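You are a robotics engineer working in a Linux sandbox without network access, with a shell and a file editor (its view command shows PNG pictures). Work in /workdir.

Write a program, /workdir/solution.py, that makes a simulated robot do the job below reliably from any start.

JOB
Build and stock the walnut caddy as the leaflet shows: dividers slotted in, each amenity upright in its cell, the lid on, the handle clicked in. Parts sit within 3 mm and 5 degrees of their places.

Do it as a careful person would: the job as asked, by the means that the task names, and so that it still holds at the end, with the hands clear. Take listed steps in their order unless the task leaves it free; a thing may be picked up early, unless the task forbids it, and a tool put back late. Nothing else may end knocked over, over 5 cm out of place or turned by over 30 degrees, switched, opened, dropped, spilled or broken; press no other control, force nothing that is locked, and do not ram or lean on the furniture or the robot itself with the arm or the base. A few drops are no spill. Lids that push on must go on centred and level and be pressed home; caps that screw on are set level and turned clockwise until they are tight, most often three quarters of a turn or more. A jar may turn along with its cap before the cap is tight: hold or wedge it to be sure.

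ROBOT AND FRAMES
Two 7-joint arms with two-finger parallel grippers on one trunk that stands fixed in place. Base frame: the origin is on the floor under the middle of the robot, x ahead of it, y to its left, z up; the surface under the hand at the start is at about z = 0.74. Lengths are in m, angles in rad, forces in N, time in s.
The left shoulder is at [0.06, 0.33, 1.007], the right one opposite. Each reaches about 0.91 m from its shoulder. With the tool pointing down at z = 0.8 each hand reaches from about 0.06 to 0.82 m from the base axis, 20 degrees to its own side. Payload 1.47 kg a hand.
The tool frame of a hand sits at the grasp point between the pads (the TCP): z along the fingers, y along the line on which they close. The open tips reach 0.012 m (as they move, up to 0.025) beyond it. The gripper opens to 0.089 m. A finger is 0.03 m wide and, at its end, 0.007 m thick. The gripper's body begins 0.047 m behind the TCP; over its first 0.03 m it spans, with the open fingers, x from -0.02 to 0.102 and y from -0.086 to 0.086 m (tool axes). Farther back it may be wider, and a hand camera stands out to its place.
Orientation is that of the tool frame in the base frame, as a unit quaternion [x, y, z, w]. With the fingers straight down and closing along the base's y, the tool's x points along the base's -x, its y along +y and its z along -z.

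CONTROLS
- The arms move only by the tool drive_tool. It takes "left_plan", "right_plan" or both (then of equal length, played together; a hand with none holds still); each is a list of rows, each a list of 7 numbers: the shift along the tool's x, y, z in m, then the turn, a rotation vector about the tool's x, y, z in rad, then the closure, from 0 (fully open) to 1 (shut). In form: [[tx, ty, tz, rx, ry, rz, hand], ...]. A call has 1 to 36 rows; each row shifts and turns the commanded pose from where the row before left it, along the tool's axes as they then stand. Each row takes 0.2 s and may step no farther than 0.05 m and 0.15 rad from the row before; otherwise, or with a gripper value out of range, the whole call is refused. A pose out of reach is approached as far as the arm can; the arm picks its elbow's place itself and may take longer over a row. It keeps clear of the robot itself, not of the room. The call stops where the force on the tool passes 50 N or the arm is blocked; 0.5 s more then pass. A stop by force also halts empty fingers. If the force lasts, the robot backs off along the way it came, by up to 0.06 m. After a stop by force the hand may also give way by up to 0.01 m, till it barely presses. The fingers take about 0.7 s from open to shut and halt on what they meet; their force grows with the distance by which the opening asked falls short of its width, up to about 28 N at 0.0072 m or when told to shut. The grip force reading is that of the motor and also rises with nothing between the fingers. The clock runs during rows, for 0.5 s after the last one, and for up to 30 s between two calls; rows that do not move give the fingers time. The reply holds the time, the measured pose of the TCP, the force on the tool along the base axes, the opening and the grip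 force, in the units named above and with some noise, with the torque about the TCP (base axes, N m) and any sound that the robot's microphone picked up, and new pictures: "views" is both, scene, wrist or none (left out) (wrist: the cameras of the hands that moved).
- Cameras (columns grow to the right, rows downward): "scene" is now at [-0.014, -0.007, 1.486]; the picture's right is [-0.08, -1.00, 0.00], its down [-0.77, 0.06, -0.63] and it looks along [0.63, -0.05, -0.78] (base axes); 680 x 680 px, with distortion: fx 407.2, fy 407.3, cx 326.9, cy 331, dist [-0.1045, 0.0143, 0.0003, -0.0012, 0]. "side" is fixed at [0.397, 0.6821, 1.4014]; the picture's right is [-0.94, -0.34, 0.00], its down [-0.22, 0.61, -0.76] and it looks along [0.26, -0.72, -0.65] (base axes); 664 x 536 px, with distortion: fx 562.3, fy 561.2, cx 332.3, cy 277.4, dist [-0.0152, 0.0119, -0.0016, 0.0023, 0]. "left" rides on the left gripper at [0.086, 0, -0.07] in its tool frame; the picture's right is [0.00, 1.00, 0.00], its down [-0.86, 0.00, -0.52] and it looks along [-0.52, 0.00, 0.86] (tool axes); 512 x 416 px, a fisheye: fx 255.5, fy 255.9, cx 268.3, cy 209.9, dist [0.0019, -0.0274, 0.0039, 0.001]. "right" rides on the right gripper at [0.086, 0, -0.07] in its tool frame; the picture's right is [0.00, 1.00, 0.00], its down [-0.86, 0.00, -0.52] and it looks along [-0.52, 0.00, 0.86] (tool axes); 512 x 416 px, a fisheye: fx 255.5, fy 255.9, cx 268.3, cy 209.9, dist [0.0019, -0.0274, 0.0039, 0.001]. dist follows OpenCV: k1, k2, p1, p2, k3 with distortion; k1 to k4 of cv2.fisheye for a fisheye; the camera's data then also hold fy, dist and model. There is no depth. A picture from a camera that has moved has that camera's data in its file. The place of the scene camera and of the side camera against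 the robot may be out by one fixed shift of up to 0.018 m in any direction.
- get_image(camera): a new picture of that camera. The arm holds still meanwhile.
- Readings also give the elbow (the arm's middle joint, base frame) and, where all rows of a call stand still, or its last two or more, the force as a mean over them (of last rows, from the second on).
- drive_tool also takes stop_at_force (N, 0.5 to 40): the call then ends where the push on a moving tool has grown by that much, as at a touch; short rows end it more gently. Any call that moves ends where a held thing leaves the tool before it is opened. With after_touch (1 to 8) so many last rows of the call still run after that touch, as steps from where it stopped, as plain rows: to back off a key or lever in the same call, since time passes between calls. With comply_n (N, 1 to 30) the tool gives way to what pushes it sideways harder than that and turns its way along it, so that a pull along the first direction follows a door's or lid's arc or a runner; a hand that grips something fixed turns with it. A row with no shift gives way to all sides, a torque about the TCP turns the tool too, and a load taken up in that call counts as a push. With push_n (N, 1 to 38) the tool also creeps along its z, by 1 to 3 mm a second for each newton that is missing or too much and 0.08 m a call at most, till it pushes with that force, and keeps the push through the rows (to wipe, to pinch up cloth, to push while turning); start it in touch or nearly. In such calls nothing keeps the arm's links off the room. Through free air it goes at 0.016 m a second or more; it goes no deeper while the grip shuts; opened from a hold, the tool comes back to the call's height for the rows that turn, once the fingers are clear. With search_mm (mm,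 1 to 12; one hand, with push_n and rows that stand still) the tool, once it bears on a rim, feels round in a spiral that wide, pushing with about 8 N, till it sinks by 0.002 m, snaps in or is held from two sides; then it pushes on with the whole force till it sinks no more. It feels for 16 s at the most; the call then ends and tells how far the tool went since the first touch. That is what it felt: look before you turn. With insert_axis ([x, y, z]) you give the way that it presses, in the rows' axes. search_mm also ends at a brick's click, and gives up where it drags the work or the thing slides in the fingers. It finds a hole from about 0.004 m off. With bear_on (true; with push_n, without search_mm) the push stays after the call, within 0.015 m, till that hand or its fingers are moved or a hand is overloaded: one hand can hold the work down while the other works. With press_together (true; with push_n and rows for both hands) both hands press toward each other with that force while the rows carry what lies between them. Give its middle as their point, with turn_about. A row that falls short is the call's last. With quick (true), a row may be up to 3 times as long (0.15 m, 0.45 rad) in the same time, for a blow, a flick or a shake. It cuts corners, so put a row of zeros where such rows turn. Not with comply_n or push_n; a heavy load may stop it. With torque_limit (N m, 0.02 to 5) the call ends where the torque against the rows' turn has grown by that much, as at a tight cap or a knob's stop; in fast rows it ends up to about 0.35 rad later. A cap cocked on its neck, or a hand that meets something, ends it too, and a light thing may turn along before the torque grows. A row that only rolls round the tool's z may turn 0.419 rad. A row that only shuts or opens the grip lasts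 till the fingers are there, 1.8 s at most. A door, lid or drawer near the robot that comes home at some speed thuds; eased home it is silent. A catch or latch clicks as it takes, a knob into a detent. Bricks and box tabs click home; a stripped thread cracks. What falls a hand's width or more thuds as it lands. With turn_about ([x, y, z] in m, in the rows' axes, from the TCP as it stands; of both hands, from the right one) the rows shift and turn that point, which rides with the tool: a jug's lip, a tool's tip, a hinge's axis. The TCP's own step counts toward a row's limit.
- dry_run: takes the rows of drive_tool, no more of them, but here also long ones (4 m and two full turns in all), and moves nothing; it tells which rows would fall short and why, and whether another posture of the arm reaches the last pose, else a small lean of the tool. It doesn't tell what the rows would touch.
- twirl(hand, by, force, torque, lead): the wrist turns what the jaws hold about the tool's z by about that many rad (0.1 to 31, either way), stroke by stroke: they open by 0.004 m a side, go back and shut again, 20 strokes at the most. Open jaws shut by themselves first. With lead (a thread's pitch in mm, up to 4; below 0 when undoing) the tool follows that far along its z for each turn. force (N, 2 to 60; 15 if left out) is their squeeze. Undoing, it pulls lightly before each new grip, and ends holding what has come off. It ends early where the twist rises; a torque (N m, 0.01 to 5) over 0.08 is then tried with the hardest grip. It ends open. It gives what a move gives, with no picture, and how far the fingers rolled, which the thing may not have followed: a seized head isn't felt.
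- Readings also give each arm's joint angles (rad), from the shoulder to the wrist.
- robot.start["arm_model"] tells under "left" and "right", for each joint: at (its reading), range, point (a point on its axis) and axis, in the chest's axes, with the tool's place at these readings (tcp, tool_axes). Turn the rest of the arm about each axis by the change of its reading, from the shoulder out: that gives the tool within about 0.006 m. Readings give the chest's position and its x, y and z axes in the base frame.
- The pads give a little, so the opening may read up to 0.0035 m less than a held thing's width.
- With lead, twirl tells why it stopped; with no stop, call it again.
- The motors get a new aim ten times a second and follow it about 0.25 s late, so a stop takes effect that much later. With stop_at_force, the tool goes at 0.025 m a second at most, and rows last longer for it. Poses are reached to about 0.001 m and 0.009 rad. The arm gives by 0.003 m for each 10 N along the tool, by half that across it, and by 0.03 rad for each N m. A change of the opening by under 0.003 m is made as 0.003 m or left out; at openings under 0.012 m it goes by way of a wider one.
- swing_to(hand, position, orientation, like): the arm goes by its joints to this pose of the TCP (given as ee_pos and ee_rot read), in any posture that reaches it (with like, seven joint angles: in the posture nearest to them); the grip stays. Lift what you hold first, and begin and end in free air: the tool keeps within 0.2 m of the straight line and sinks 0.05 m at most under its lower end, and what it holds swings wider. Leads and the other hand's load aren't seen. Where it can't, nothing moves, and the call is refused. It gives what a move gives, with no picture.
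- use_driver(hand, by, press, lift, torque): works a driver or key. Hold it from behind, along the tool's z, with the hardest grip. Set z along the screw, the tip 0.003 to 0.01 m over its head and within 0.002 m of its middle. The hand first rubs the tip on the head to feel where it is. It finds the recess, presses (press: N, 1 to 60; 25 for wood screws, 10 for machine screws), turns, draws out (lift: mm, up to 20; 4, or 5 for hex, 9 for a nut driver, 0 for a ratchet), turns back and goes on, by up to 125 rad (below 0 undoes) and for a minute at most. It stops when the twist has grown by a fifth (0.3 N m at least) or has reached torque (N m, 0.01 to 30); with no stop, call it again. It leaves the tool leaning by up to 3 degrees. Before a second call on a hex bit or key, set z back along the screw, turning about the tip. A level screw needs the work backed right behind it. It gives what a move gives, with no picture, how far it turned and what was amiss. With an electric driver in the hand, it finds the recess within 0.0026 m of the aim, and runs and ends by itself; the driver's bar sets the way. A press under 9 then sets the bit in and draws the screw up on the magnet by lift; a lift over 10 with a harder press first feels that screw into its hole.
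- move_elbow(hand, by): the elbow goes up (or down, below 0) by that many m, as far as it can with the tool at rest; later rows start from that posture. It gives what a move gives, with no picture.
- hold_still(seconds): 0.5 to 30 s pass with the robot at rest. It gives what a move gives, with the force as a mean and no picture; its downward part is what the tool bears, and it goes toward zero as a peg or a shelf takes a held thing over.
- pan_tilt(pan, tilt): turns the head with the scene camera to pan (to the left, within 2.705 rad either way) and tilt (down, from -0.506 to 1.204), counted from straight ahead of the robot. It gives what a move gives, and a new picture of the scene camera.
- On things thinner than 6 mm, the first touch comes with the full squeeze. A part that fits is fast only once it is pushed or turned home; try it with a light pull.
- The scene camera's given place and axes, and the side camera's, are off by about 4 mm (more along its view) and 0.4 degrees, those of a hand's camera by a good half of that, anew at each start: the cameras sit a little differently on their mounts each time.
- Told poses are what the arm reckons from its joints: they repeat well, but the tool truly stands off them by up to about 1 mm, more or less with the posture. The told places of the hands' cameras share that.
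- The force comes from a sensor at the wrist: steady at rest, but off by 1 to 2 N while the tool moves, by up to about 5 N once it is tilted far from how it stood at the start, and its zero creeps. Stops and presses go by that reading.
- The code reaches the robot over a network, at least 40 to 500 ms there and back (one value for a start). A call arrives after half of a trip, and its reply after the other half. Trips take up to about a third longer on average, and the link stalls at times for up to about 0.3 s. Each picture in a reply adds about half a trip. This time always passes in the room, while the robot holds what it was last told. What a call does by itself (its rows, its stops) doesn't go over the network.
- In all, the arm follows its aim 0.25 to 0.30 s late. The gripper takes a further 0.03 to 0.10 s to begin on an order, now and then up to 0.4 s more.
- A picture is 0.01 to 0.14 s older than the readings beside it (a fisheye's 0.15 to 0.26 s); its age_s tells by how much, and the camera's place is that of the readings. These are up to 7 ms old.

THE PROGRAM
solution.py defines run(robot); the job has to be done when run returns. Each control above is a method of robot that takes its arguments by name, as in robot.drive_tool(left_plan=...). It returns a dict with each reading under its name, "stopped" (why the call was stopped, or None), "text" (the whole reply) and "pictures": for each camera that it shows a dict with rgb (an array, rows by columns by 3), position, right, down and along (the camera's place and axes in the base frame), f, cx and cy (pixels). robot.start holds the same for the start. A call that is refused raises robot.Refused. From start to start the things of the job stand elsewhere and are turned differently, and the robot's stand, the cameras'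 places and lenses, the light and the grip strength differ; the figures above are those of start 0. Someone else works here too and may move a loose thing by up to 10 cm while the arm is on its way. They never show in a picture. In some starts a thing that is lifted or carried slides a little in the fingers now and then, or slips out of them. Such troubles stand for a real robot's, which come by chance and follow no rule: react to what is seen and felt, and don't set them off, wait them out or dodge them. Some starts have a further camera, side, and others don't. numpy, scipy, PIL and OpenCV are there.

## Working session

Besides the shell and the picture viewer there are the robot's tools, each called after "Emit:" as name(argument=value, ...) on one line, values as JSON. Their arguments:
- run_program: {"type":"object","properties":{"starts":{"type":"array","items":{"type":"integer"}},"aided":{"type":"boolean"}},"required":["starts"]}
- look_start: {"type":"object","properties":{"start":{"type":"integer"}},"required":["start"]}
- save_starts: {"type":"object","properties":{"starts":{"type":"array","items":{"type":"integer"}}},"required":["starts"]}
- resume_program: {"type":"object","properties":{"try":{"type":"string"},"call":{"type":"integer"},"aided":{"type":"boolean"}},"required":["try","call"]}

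Start 0 reads:
clock: 0.0
left_ee_pos: [0.4293, 0.1717, 1.0464]
left_ee_rot: [0.0, 1.0, 0.0, 0.0]
left_ft_force: [0.0, 0.0, 0.0]
left_ft_torque: [0.0, 0.0, 0.0]
left_finger_gap: 0.0888
left_finger_force: 0.1
left_joint angles: [0.691, -0.271, -0.251, 2.084, -0.068, 1.321, -2.676]
left_elbow: [0.046, 0.359, 1.3028]
right_ee_pos: [0.4278, -0.1775, 1.0453]
right_ee_rot: [0.0, 1.0, 0.0, 0.0]
right_ft_force: [0.0, 0.0, 0.0]
right_ft_torque: [0.0, 0.0, 0.0]
right_finger_gap: 0.0888
right_finger_force: 0.0
right_joint angles: [1.464, -0.473, -0.873, 2.084, -0.363, 1.388, -2.423]
right_elbow: [0.0888, -0.437, 1.283]
chest position: [0.0, 0.0002, 1.0069]
chest axes: [[1.0, 0.0004, 0.0], [-0.0004, 1.0, 0.0], [0.0, 0.0, 1.0]]
head pan, tilt: [-0.08, 0.888]
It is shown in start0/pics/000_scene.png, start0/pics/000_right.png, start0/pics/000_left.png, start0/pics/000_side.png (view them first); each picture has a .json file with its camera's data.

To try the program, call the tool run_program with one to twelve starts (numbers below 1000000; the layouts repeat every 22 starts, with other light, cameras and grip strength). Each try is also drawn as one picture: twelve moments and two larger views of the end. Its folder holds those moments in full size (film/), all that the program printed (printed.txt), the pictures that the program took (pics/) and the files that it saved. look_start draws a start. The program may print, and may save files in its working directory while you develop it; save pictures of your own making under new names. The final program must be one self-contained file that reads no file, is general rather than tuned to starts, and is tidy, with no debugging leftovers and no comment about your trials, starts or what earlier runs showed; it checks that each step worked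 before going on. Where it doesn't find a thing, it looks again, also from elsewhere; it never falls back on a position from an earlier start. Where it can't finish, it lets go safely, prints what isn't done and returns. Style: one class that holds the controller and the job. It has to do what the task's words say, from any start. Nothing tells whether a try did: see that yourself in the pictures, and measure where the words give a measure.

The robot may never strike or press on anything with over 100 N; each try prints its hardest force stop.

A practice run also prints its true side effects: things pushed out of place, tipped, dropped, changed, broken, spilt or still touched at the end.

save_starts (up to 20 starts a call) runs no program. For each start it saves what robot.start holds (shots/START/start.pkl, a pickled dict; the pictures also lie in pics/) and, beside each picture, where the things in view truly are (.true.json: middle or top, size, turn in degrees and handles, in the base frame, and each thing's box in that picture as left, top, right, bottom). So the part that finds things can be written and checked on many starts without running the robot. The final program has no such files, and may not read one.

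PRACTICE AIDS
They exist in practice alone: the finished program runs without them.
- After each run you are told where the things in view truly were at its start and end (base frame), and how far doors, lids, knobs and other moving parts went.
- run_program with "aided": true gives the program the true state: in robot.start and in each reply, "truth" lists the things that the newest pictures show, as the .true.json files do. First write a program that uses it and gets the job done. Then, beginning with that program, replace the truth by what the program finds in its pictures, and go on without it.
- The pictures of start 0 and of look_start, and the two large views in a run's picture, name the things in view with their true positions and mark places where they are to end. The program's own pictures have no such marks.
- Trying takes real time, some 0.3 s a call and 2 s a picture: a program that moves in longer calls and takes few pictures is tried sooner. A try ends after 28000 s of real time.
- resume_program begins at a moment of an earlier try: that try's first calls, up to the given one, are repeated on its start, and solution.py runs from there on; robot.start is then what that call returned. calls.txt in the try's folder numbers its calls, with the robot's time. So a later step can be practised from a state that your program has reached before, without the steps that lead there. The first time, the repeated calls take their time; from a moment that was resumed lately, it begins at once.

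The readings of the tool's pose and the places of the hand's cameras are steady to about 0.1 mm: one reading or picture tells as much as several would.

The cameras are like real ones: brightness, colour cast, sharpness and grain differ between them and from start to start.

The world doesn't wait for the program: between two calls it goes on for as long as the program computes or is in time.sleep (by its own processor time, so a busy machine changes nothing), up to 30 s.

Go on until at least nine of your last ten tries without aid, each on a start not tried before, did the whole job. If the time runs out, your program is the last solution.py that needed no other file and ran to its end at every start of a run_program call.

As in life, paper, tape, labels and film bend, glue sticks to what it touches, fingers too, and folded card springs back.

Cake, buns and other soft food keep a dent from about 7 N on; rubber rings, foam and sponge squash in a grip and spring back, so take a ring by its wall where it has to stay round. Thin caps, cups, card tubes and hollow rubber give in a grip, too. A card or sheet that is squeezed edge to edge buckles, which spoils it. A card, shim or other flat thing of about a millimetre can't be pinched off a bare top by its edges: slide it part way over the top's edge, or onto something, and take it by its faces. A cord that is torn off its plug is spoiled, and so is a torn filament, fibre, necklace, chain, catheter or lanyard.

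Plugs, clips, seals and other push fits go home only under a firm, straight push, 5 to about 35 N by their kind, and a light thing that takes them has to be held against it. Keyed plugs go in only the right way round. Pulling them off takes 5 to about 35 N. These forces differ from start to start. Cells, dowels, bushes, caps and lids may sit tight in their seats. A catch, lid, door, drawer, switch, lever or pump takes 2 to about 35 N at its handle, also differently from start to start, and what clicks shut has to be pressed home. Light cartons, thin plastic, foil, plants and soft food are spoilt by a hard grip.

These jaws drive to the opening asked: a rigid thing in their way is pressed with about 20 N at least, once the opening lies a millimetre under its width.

```bash
cd /workdir && ls -laR . | head -50 && cat start0/pics/*.json | head -150; nproc; free -g; python3 -c "import cv2, numpy, scipy; print(cv2.__version__, numpy.__version__, scipy.__version__)"
```

```text
.:
total 16
drwxr-xr-x  4 agent agent 4096 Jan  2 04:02 .
drwxr-xr-x 22 root  root  4096 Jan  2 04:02 ..
drwxr-xr-x  2 agent agent 4096 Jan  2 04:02 pics
drwxr-xr-x  3 agent agent 4096 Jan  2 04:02 start0

./pics:
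total 8
drwxr-xr-x 2 agent agent 4096 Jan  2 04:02 .
drwxr-xr-x 4 agent agent 4096 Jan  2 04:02 ..

./start0:
total 12
drwxr-xr-x 3 agent agent 4096 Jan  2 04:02 .
drwxr-xr-x 4 agent agent 4096 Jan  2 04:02 ..
drwxr-xr-x 2 agent agent 4096 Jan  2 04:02 pics

./start0/pics:
total 1608
drwxr-xr-x 2 agent agent   4096 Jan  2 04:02 .
drwxr-xr-x 3 agent agent   4096 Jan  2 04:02 ..
-rw-r--r-- 1 agent agent    269 Jan  1  1970 000_left.json
-rw-r--r-- 1 agent agent 284935 Jan  1  1970 000_left.png
-rw-r--r-- 1 agent agent    272 Jan  1  1970 000_right.json
-rw-r--r-- 1 agent agent 282373 Jan  1  1970 000_right.png
-rw-r--r-- 1 agent agent    275 Jan  1  1970 000_scene.json
-rw-r--r-- 1 agent agent 557702 Jan  1  1970 000_scene.png
-rw-r--r-- 1 agent agent    277 Jan  1  1970 000_side.json
-rw-r--r-- 1 agent agent 487432 Jan  1  1970 000_side.png
{"position": [0.3439, 0.1731, 1.1166], "right": [0.0008, 1.0, -0.0015], "down": [0.8554, 0.0001, 0.518], "along": [0.518, -0.0017, -0.8554], "f": 255.5, "cx": 268.3, "cy": 209.9, "fy": 255.9, "dist": [0.0019, -0.0274, 0.0039, 0.001], "model": "fisheye", "age_s": 0.178}{"position": [0.3427, -0.1777, 1.1151], "right": [0.0002, 1.0, -0.0009], "down": [0.8552, 0.0003, 0.5183], "along": [0.5183, -0.0009, -0.8552], "f": 255.5, "cx": 268.3, "cy": 209.9, "fy": 255.9, "dist": [0.0019, -0.0274, 0.0039, 0.001], "model": "fisheye", "age_s": 0.203}{"position": [-0.014, -0.007, 1.486], "right": [-0.0793, -0.9969, 0.0], "down": [-0.7732, 0.0615, -0.6311], "along": [0.6292, -0.05, -0.7757], "f": 407.2, "cx": 326.9, "cy": 331.0, "fy": 407.3, "dist": [-0.1045, 0.0143, 0.0003, -0.0012, 0], "model": "radial", "age_s": 0.038}{"position": [0.397, 0.6821, 1.4014], "right": [-0.9387, -0.3447, 0.0], "down": [-0.2224, 0.6055, -0.7641], "along": [0.2634, -0.7173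, -0.6451], "f": 562.3, "cx": 332.3, "cy": 277.4, "fy": 561.2, "dist": [-0.0152, 0.0119, -0.0016, 0.0023, 0], "model": "radial", "age_s": 0.044}2
               total        used        free      shared  buff/cache   available
Mem:               3           0           3           0           0           3
Swap:              0           0           0
4.12.0 2.3.5 1.16.1
```

View /workdir/start0/pics/000_scene.png

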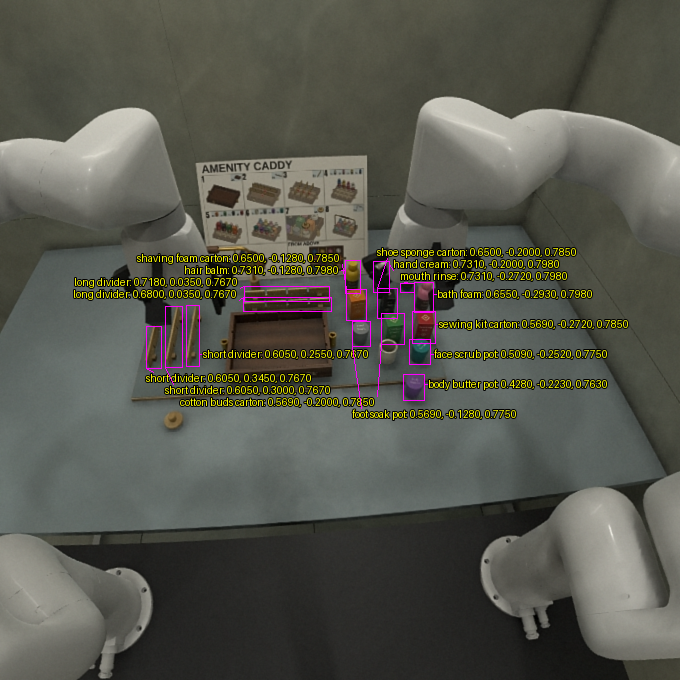

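View /workdir/start0/pics/000_right.png

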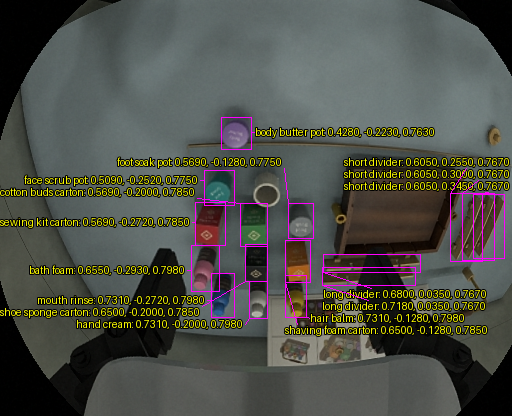

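View /workdir/start0/pics/000_left.png

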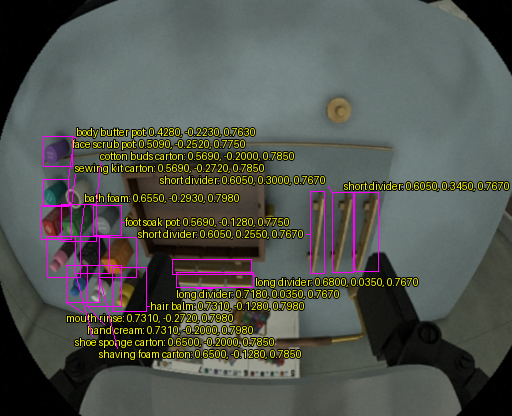

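View /workdir/start0/pics/000_side.png

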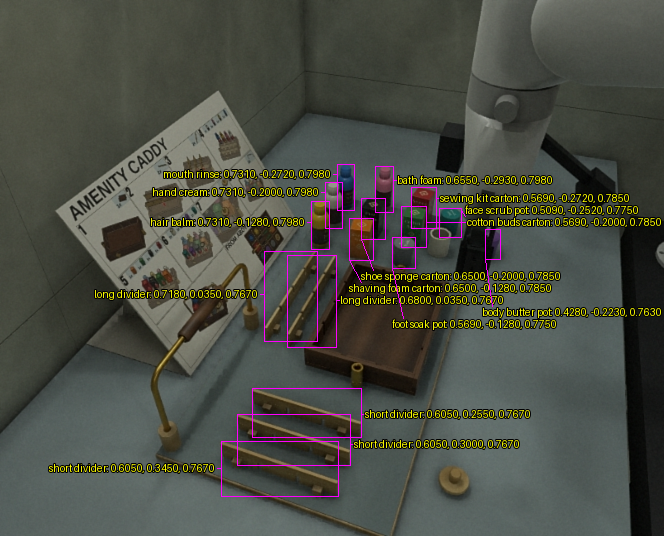

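Emit:
save_starts(starts=[0,1,2,3,4,5,6,7,8,9,10,11,12,13,14,15,16,17,18,19])

```text
shots/0: start.pkl, pics/000_scene.true.json, pics/000_right.true.json, pics/000_left.true.json, pics/000_side.true.json
shots/1: start.pkl, pics/000_scene.true.json, pics/000_right.true.json, pics/000_left.true.json, pics/000_side.true.json
shots/2: start.pkl, pics/000_scene.true.json, pics/000_right.true.json, pics/000_left.true.json, pics/000_side.true.json
shots/3: start.pkl, pics/000_scene.true.json, pics/000_right.true.json, pics/000_left.true.json, pics/000_side.true.json
shots/4: start.pkl, pics/000_scene.true.json, pics/000_right.true.json, pics/000_left.true.json, pics/000_side.true.json
shots/5: start.pkl, pics/000_scene.true.json, pics/000_right.true.json, pics/000_left.true.json, pics/000_side.true.json
shots/6: start.pkl, pics/000_scene.true.json, pics/000_right.true.json, pics/000_left.true.json, pics/000_side.true.json
shots/7: start.pkl, pics/000_scene.true.json, pics/000_right.true.json, pics/000_left.true.json, pics/000_side.true.json
shots/8: start.pkl, pics/000_scene.true.json, pics/000_right.true.json, pics/000_left.true.json, pics/000_side.true.json
shots/9: start.pkl, pics/000_scene.true.json, pics/000_right.true.json, pics/000_left.true.json, pics/000_side.true.json
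shots/10: start.pkl, pics/000_scene.true.json, pics/000_right.true.json, pics/000_left.true.json, pics/000_side.true.json
shots/11: start.pkl, pics/000_scene.true.json, pics/000_right.true.json, pics/000_left.true.json, pics/000_side.true.json
shots/12: start.pkl, pics/000_scene.true.json, pics/000_right.true.json, pics/000_left.true.json, pics/000_side.true.json
shots/13: start.pkl, pics/000_scene.true.json, pics/000_right.true.json, pics/000_left.true.json, pics/000_side.true.json
shots/14: start.pkl, pics/000_scene.true.json, pics/000_right.true.json, pics/000_left.true.json, pics/000_side.true.json
shots/15: start.pkl, pics/000_scene.true.json, pics/000_right.true.json, pics/000_left.true.json, pics/000_side.true.json
shots/16: start.pkl, pics/000_scene.true.json, pics/000_right.true.json, pics/000_left.true.json, pics/000_side.true.json
shots/17: start.pkl, pics/000_scene.true.json, pics/000_right.true.json, pics/000_left.true.json, pics/000_side.true.json
shots/18: start.pkl, pics/000_scene.true.json, pics/000_right.true.json, pics/000_left.true.json, pics/000_side.true.json
shots/19: start.pkl, pics/000_scene.true.json, pics/000_right.true.json, pics/000_left.true.json, pics/000_side.true.json
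```

```bash
cd /workdir && ls -la shots/0 shots/0/pics && cat shots/0/pics/000_scene.true.json && python3 -c "
import pickle
d=pickle.load(open('shots/0/start.pkl','rb'))
for k,v in d.items():
    if k=='pictures':
        for c,p in v.items(): print(c,{kk:(vv if kk!='rgb' else vv.shape) for kk,vv in p.items()})
    else: print(k,':',v)
"
```

```text
shots/0:
total 3664
drwxr-xr-x  3 agent agent    4096 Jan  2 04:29 .
drwxr-xr-x 22 agent agent    4096 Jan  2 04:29 ..
drwxr-xr-x  2 agent agent    4096 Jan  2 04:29 pics
-rw-r--r--  1 agent agent 3738409 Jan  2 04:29 start.pkl

shots/0/pics:
total 1584
drwxr-xr-x 2 agent agent   4096 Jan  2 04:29 .
drwxr-xr-x 3 agent agent   4096 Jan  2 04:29 ..
-rw-r--r-- 1 agent agent    269 Jan  1  1970 000_left.json
-rw-r--r-- 1 agent agent 267642 Jan  1  1970 000_left.png
-rw-r--r-- 1 agent agent   2809 Jan  1  1970 000_left.true.json
-rw-r--r-- 1 agent agent    272 Jan  1  1970 000_right.json
-rw-r--r-- 1 agent agent 266557 Jan  1  1970 000_right.png
-rw-r--r-- 1 agent agent   2825 Jan  1  1970 000_right.true.json
-rw-r--r-- 1 agent agent    275 Jan  1  1970 000_scene.json
-rw-r--r-- 1 agent agent 556650 Jan  1  1970 000_scene.png
-rw-r--r-- 1 agent agent   2825 Jan  1  1970 000_scene.true.json
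-rw-r--r-- 1 agent agent    277 Jan  1  1970 000_side.json
-rw-r--r-- 1 agent agent 481982 Jan  1  1970 000_side.png
-rw-r--r-- 1 agent agent   2825 Jan  1  1970 000_side.true.json
{"time_s": 0.0, "things": [{"name": "long divider", "centre": [0.68, 0.035, 0.767], "size": [0.209, 0.004, 0.03], "yaw": -90.0, "tilt": 0, "foot_top_z": [0.752, 0.782], "box": [243, 297, 331, 311]}, {"name": "long divider", "centre": [0.718, 0.035, 0.767], "size": [0.209, 0.004, 0.03], "yaw": -90.0, "tilt": 0, "foot_top_z": [0.752, 0.782], "box": [244, 286, 329, 301]}, {"name": "short divider", "centre": [0.605, 0.345, 0.767], "size": [0.157, 0.004, 0.03], "yaw": 0.0, "tilt": 0, "foot_top_z": [0.752, 0.782], "box": [146, 326, 161, 368]}, {"name": "short divider", "centre": [0.605, 0.3, 0.767], "size": [0.157, 0.004, 0.03], "yaw": 0.0, "tilt": 0, "foot_top_z": [0.752, 0.782], "box": [165, 306, 182, 367]}, {"name": "short divider", "centre": [0.605, 0.255, 0.767], "size": [0.157, 0.004, 0.03], "yaw": 0.0, "tilt": 0, "foot_top_z": [0.752, 0.782], "box": [186, 305, 199, 366]}, {"name": "mouth rinse", "centre": [0.731, -0.272, 0.798], "size": [0.034, 0.034, 0.092], "yaw": -110.0, "tilt": 0, "foot_top_z": [0.752, 0.844], "box": [400, 283, 414, 292]}, {"name": "hair balm", "centre": [0.731, -0.128, 0.798], "size": [0.034, 0.034, 0.092], "yaw": -95.0, "tilt": 0, "foot_top_z": [0.752, 0.844], "box": [345, 260, 360, 293]}, {"name": "bath foam", "centre": [0.655, -0.293, 0.798], "size": [0.034, 0.034, 0.092], "yaw": 106.0, "tilt": 0, "foot_top_z": [0.752, 0.844], "box": [414, 282, 433, 312]}, {"name": "hand cream", "centre": [0.731, -0.2, 0.798], "size": [0.034, 0.034, 0.092], "yaw": -65.0, "tilt": 0, "foot_top_z": [0.752, 0.844], "box": [373, 261, 389, 292]}, {"name": "sewing kit carton", "centre": [0.569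, -0.272, 0.785], "size": [0.036, 0.036, 0.066], "yaw": -97.0, "tilt": 0, "foot_top_z": [0.752, 0.818], "box": [412, 311, 435, 343]}, {"name": "shoe sponge carton", "centre": [0.65, -0.2, 0.785], "size": [0.036, 0.036, 0.066], "yaw": -92.0, "tilt": 0, "foot_top_z": [0.752, 0.818], "box": [377, 288, 397, 318]}, {"name": "cotton buds carton", "centre": [0.569, -0.2, 0.785], "size": [0.036, 0.036, 0.066], "yaw": -87.0, "tilt": 0, "foot_top_z": [0.752, 0.818], "box": [381, 313, 404, 344]}, {"name": "shaving foam carton", "centre": [0.65, -0.128, 0.785], "size": [0.036, 0.036, 0.066], "yaw": -82.0, "tilt": 0, "foot_top_z": [0.752, 0.818], "box": [346, 289, 366, 320]}, {"name": "face scrub pot", "centre": [0.509, -0.252, 0.775], "size": [0.038, 0.038, 0.046], "yaw": -52.0, "tilt": 0, "foot_top_z": [0.752, 0.798], "box": [409, 339, 430, 364]}, {"name": "body butter pot", "centre": [0.428, -0.223, 0.763], "size": [0.038, 0.038, 0.046], "yaw": -104.0, "tilt": 0, "foot_top_z": [0.74, 0.786], "box": [403, 374, 424, 400]}, {"name": "foot soak pot", "centre": [0.569, -0.128, 0.775], "size": [0.038, 0.038, 0.046], "yaw": -90.0, "tilt": 0, "foot_top_z": [0.752, 0.798], "box": [352, 321, 370, 346]}]}stopped : None
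text : clock: 0.0
left_ee_pos: [0.4293, 0.1717, 1.0464]
left_ee_rot: [0.0, 1.0, 0.0, 0.0]
left_ft_force: [0.0, 0.0, 0.0]
left_ft_torque: [0.0, 0.0, 0.0]
left_finger_gap: 0.0888
left_finger_force: 0.1
left_joint angles: [0.691, -0.271, -0.251, 2.084, -0.068, 1.321, -2.676]
left_elbow: [0.046, 0.359, 1.3028]
right_ee_pos: [0.4278, -0.1775, 1.0453]
right_ee_rot: [0.0, 1.0, 0.0, 0.0]
right_ft_force: [0.0, 0.0, 0.0]
right_ft_torque: [0.0, 0.0, 0.0]
right_finger_gap: 0.0888
right_finger_force: 0.0
right_joint angles: [1.464, -0.473, -0.873, 2.084, -0.363, 1.388, -2.423]
right_elbow: [0.0888, -0.437, 1.283]
chest position: [0.0, 0.0002, 1.0069]
chest axes: [[1.0, 0.0004, 0.0], [-0.0004, 1.0, 0.0], [0.0, 0.0, 1.0]]
head pan, tilt: [-0.08, 0.888]
clock : 0.0
left_ee_pos : [0.4293, 0.1717, 1.0464]
left_ee_rot : [0.0, 1.0, 0.0, 0.0]
left_ft_force : [0.0, 0.0, 0.0]
left_ft_torque : [0.0, 0.0, 0.0]
left_finger_gap : 0.0888
left_finger_force : 0.1
left_joint angles : [0.691, -0.271, -0.251, 2.084, -0.068, 1.321, -2.676]
left_elbow : [0.046, 0.359, 1.3028]
right_ee_pos : [0.4278, -0.1775, 1.0453]
right_ee_rot : [0.0, 1.0, 0.0, 0.0]
right_ft_force : [0.0, 0.0, 0.0]
right_ft_torque : [0.0, 0.0, 0.0]
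right_finger_gap : 0.0888
right_finger_force : 0.0
right_joint angles : [1.464, -0.473, -0.873, 2.084, -0.363, 1.388, -2.423]
right_elbow : [0.0888, -0.437, 1.283]
chest position : [0.0, 0.0002, 1.0069]
chest axes : [[1.0, 0.0004, 0.0], [-0.0004, 1.0, 0.0], [0.0, 0.0, 1.0]]
head pan, tilt : [-0.08, 0.888]
scene {'position': array([-0.014, -0.007,  1.486]), 'right': array([-0.0793, -0.9969,  0.    ]), 'down': array([-0.7732,  0.0615, -0.6311]), 'along': array([ 0.6292, -0.05  , -0.7757]), 'f': 407.2, 'cx': 326.9, 'cy': 331.0, 'fy': 407.3, 'dist': array([-0.1045,  0.0143,  0.0003, -0.0012,  0.    ]), 'model': 'radial', 'age_s': 0.038, 'rgb': (680, 680, 3)}
right {'position': array([ 0.3427, -0.1777,  1.1151]), 'right': array([ 2.e-04,  1.e+00, -9.e-04]), 'down': array([8.552e-01, 3.000e-04, 5.183e-01]), 'along': array([ 0.5183, -0.0009, -0.8552]), 'f': 255.5, 'cx': 268.3, 'cy': 209.9, 'fy': 255.9, 'dist': array([ 0.0019, -0.0274,  0.0039,  0.001 ]), 'model': 'fisheye', 'age_s': 0.203, 'rgb': (416, 512, 3)}
left {'position': array([0.3439, 0.1731, 1.1166]), 'right': array([ 8.0e-04,  1.0e+00, -1.5e-03]), 'down': array([8.554e-01, 1.000e-04, 5.180e-01]), 'along': array([ 0.518 , -0.0017, -0.8554]), 'f': 255.5, 'cx': 268.3, 'cy': 209.9, 'fy': 255.9, 'dist': array([ 0.0019, -0.0274,  0.0039,  0.001 ]), 'model': 'fisheye', 'age_s': 0.178, 'rgb': (416, 512, 3)}
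side {'position': array([0.397 , 0.6821, 1.4014]), 'right': array([-0.9387, -0.3447,  0.    ]), 'down': array([-0.2224,  0.6055, -0.7641]), 'along': array([ 0.2634, -0.7173, -0.6451]), 'f': 562.3, 'cx': 332.3, 'cy': 277.4, 'fy': 561.2, 'dist': array([-0.0152,  0.0119, -0.0016,  0.0023,  0.    ]), 'model': 'radial', 'age_s': 0.044, 'rgb': (536, 664, 3)}
arm_model : {'left': {'at': [0.69132, -0.27053, -0.2508, 2.08357, -0.06807, 1.32104, -2.67611], 'range': [[-3.05433, 3.05433], [-2.02458, 2.05949], [-3.05433, 3.05433], [-0.05236, 3.15905], [-3.05433, 3.05433], [-1.65806, 3.10669], [-3.05433, 3.05433]], 'point': [[0.06, 0.33, 0.0], [0.06, 0.33, 0.0], [-0.0003, 0.3799, 0.2823], [0.0457, 0.3587, 0.2959], [0.3616, 0.2057, 0.2862], [0.3616, 0.2057, 0.2862], [0.4295, 0.1715, 0.1892]], 'axis': [[0.0, 0.0, -1.0], [0.6376, 0.7704, 0.0], [0.2059, -0.1704, -0.9636], [0.4334, 0.8987, -0.0663], [-0.8655, 0.4356, 0.2471], [0.4495, 0.8933, -0.0005], [0.0001, 0.0005, 1.0]], 'slides': [False, False, False, False, False, False, False], 'tcp': [0.4295, 0.1714, 0.0394], 'tool_axes': [[-1.0, 0.0006, 0.0001], [0.0006, 1.0, -0.0005], [-0.0001, -0.0005, -1.0]]}, 'right': {'at': [1.46381, -0.47386, -0.87197, 2.08462, -0.36338, 1.38771, -2.42287], 'range': [[-3.05433, 3.05433], [-2.02458, 2.05949], [-3.05433, 3.05433], [-0.05236, 3.15905], [-3.05433, 3.05433], [-1.65806, 3.10669], [-3.05433, 3.05433]], 'point': [[0.06, -0.33, 0.0], [0.06, -0.33, 0.0], [0.0457, -0.4629, 0.2607], [0.0889, -0.4373, 0.2761], [0.3704, -0.2276, 0.2851], [0.3704, -0.2276, 0.2851], [0.4277, -0.1776, 0.1882]], 'axis': [[0.0, 0.0, 1.0], [-0.9943, 0.1068, 0.0], [-0.0487, -0.4536, 0.8899], [-0.5669, 0.7461, 0.3493], [0.7401, 0.6474, -0.1818], [-0.6584, 0.7527, -0.0002], [0.0004, 0.0001, -1.0]], 'slides': [False, False, False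, False, False, False, False], 'tcp': [0.4277, -0.1776, 0.0384], 'tool_axes': [[-1.0, 0.0, -0.0004], [0.0, 1.0, 0.0001], [0.0004, 0.0001, -1.0]]}}
```

Emit:
save_starts(starts=[20,21,22,23])

```text
shots/20: start.pkl, pics/000_scene.true.json, pics/000_right.true.json, pics/000_left.true.json, pics/000_side.true.json
shots/21: start.pkl, pics/000_scene.true.json, pics/000_right.true.json, pics/000_left.true.json, pics/000_side.true.json
shots/22: start.pkl, pics/000_scene.true.json, pics/000_right.true.json, pics/000_left.true.json, pics/000_side.true.json
shots/23: start.pkl, pics/000_scene.true.json, pics/000_right.true.json, pics/000_left.true.json, pics/000_side.true.json
```

```bash
cd /workdir && mkdir -p v && python3 -c "
from PIL import Image
ims=[Image.open(f'shots/{i}/pics/000_scene.png').crop((90,120,570,460)) for i in range(24)]
for k in range(2):
    W=Image.new('RGB',(480*4,340*3))
    for i,im in enumerate(ims[k*12:k*12+12]): W.paste(im,((i%4)*480,(i//4)*340))
    W.save(f'v/all{k}.png')
im=Image.open('shots/0/pics/000_scene.png').crop((120,140,460,440)).resize((1360,1200),Image.LANCZOS); im.save('v/s0.png')
im=Image.open('shots/0/pics/000_side.png').crop((30,80,530,536)).resize((1500,1368),Image.LANCZOS); im.save('v/s1.png')
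"
```

```text
(no output)
```

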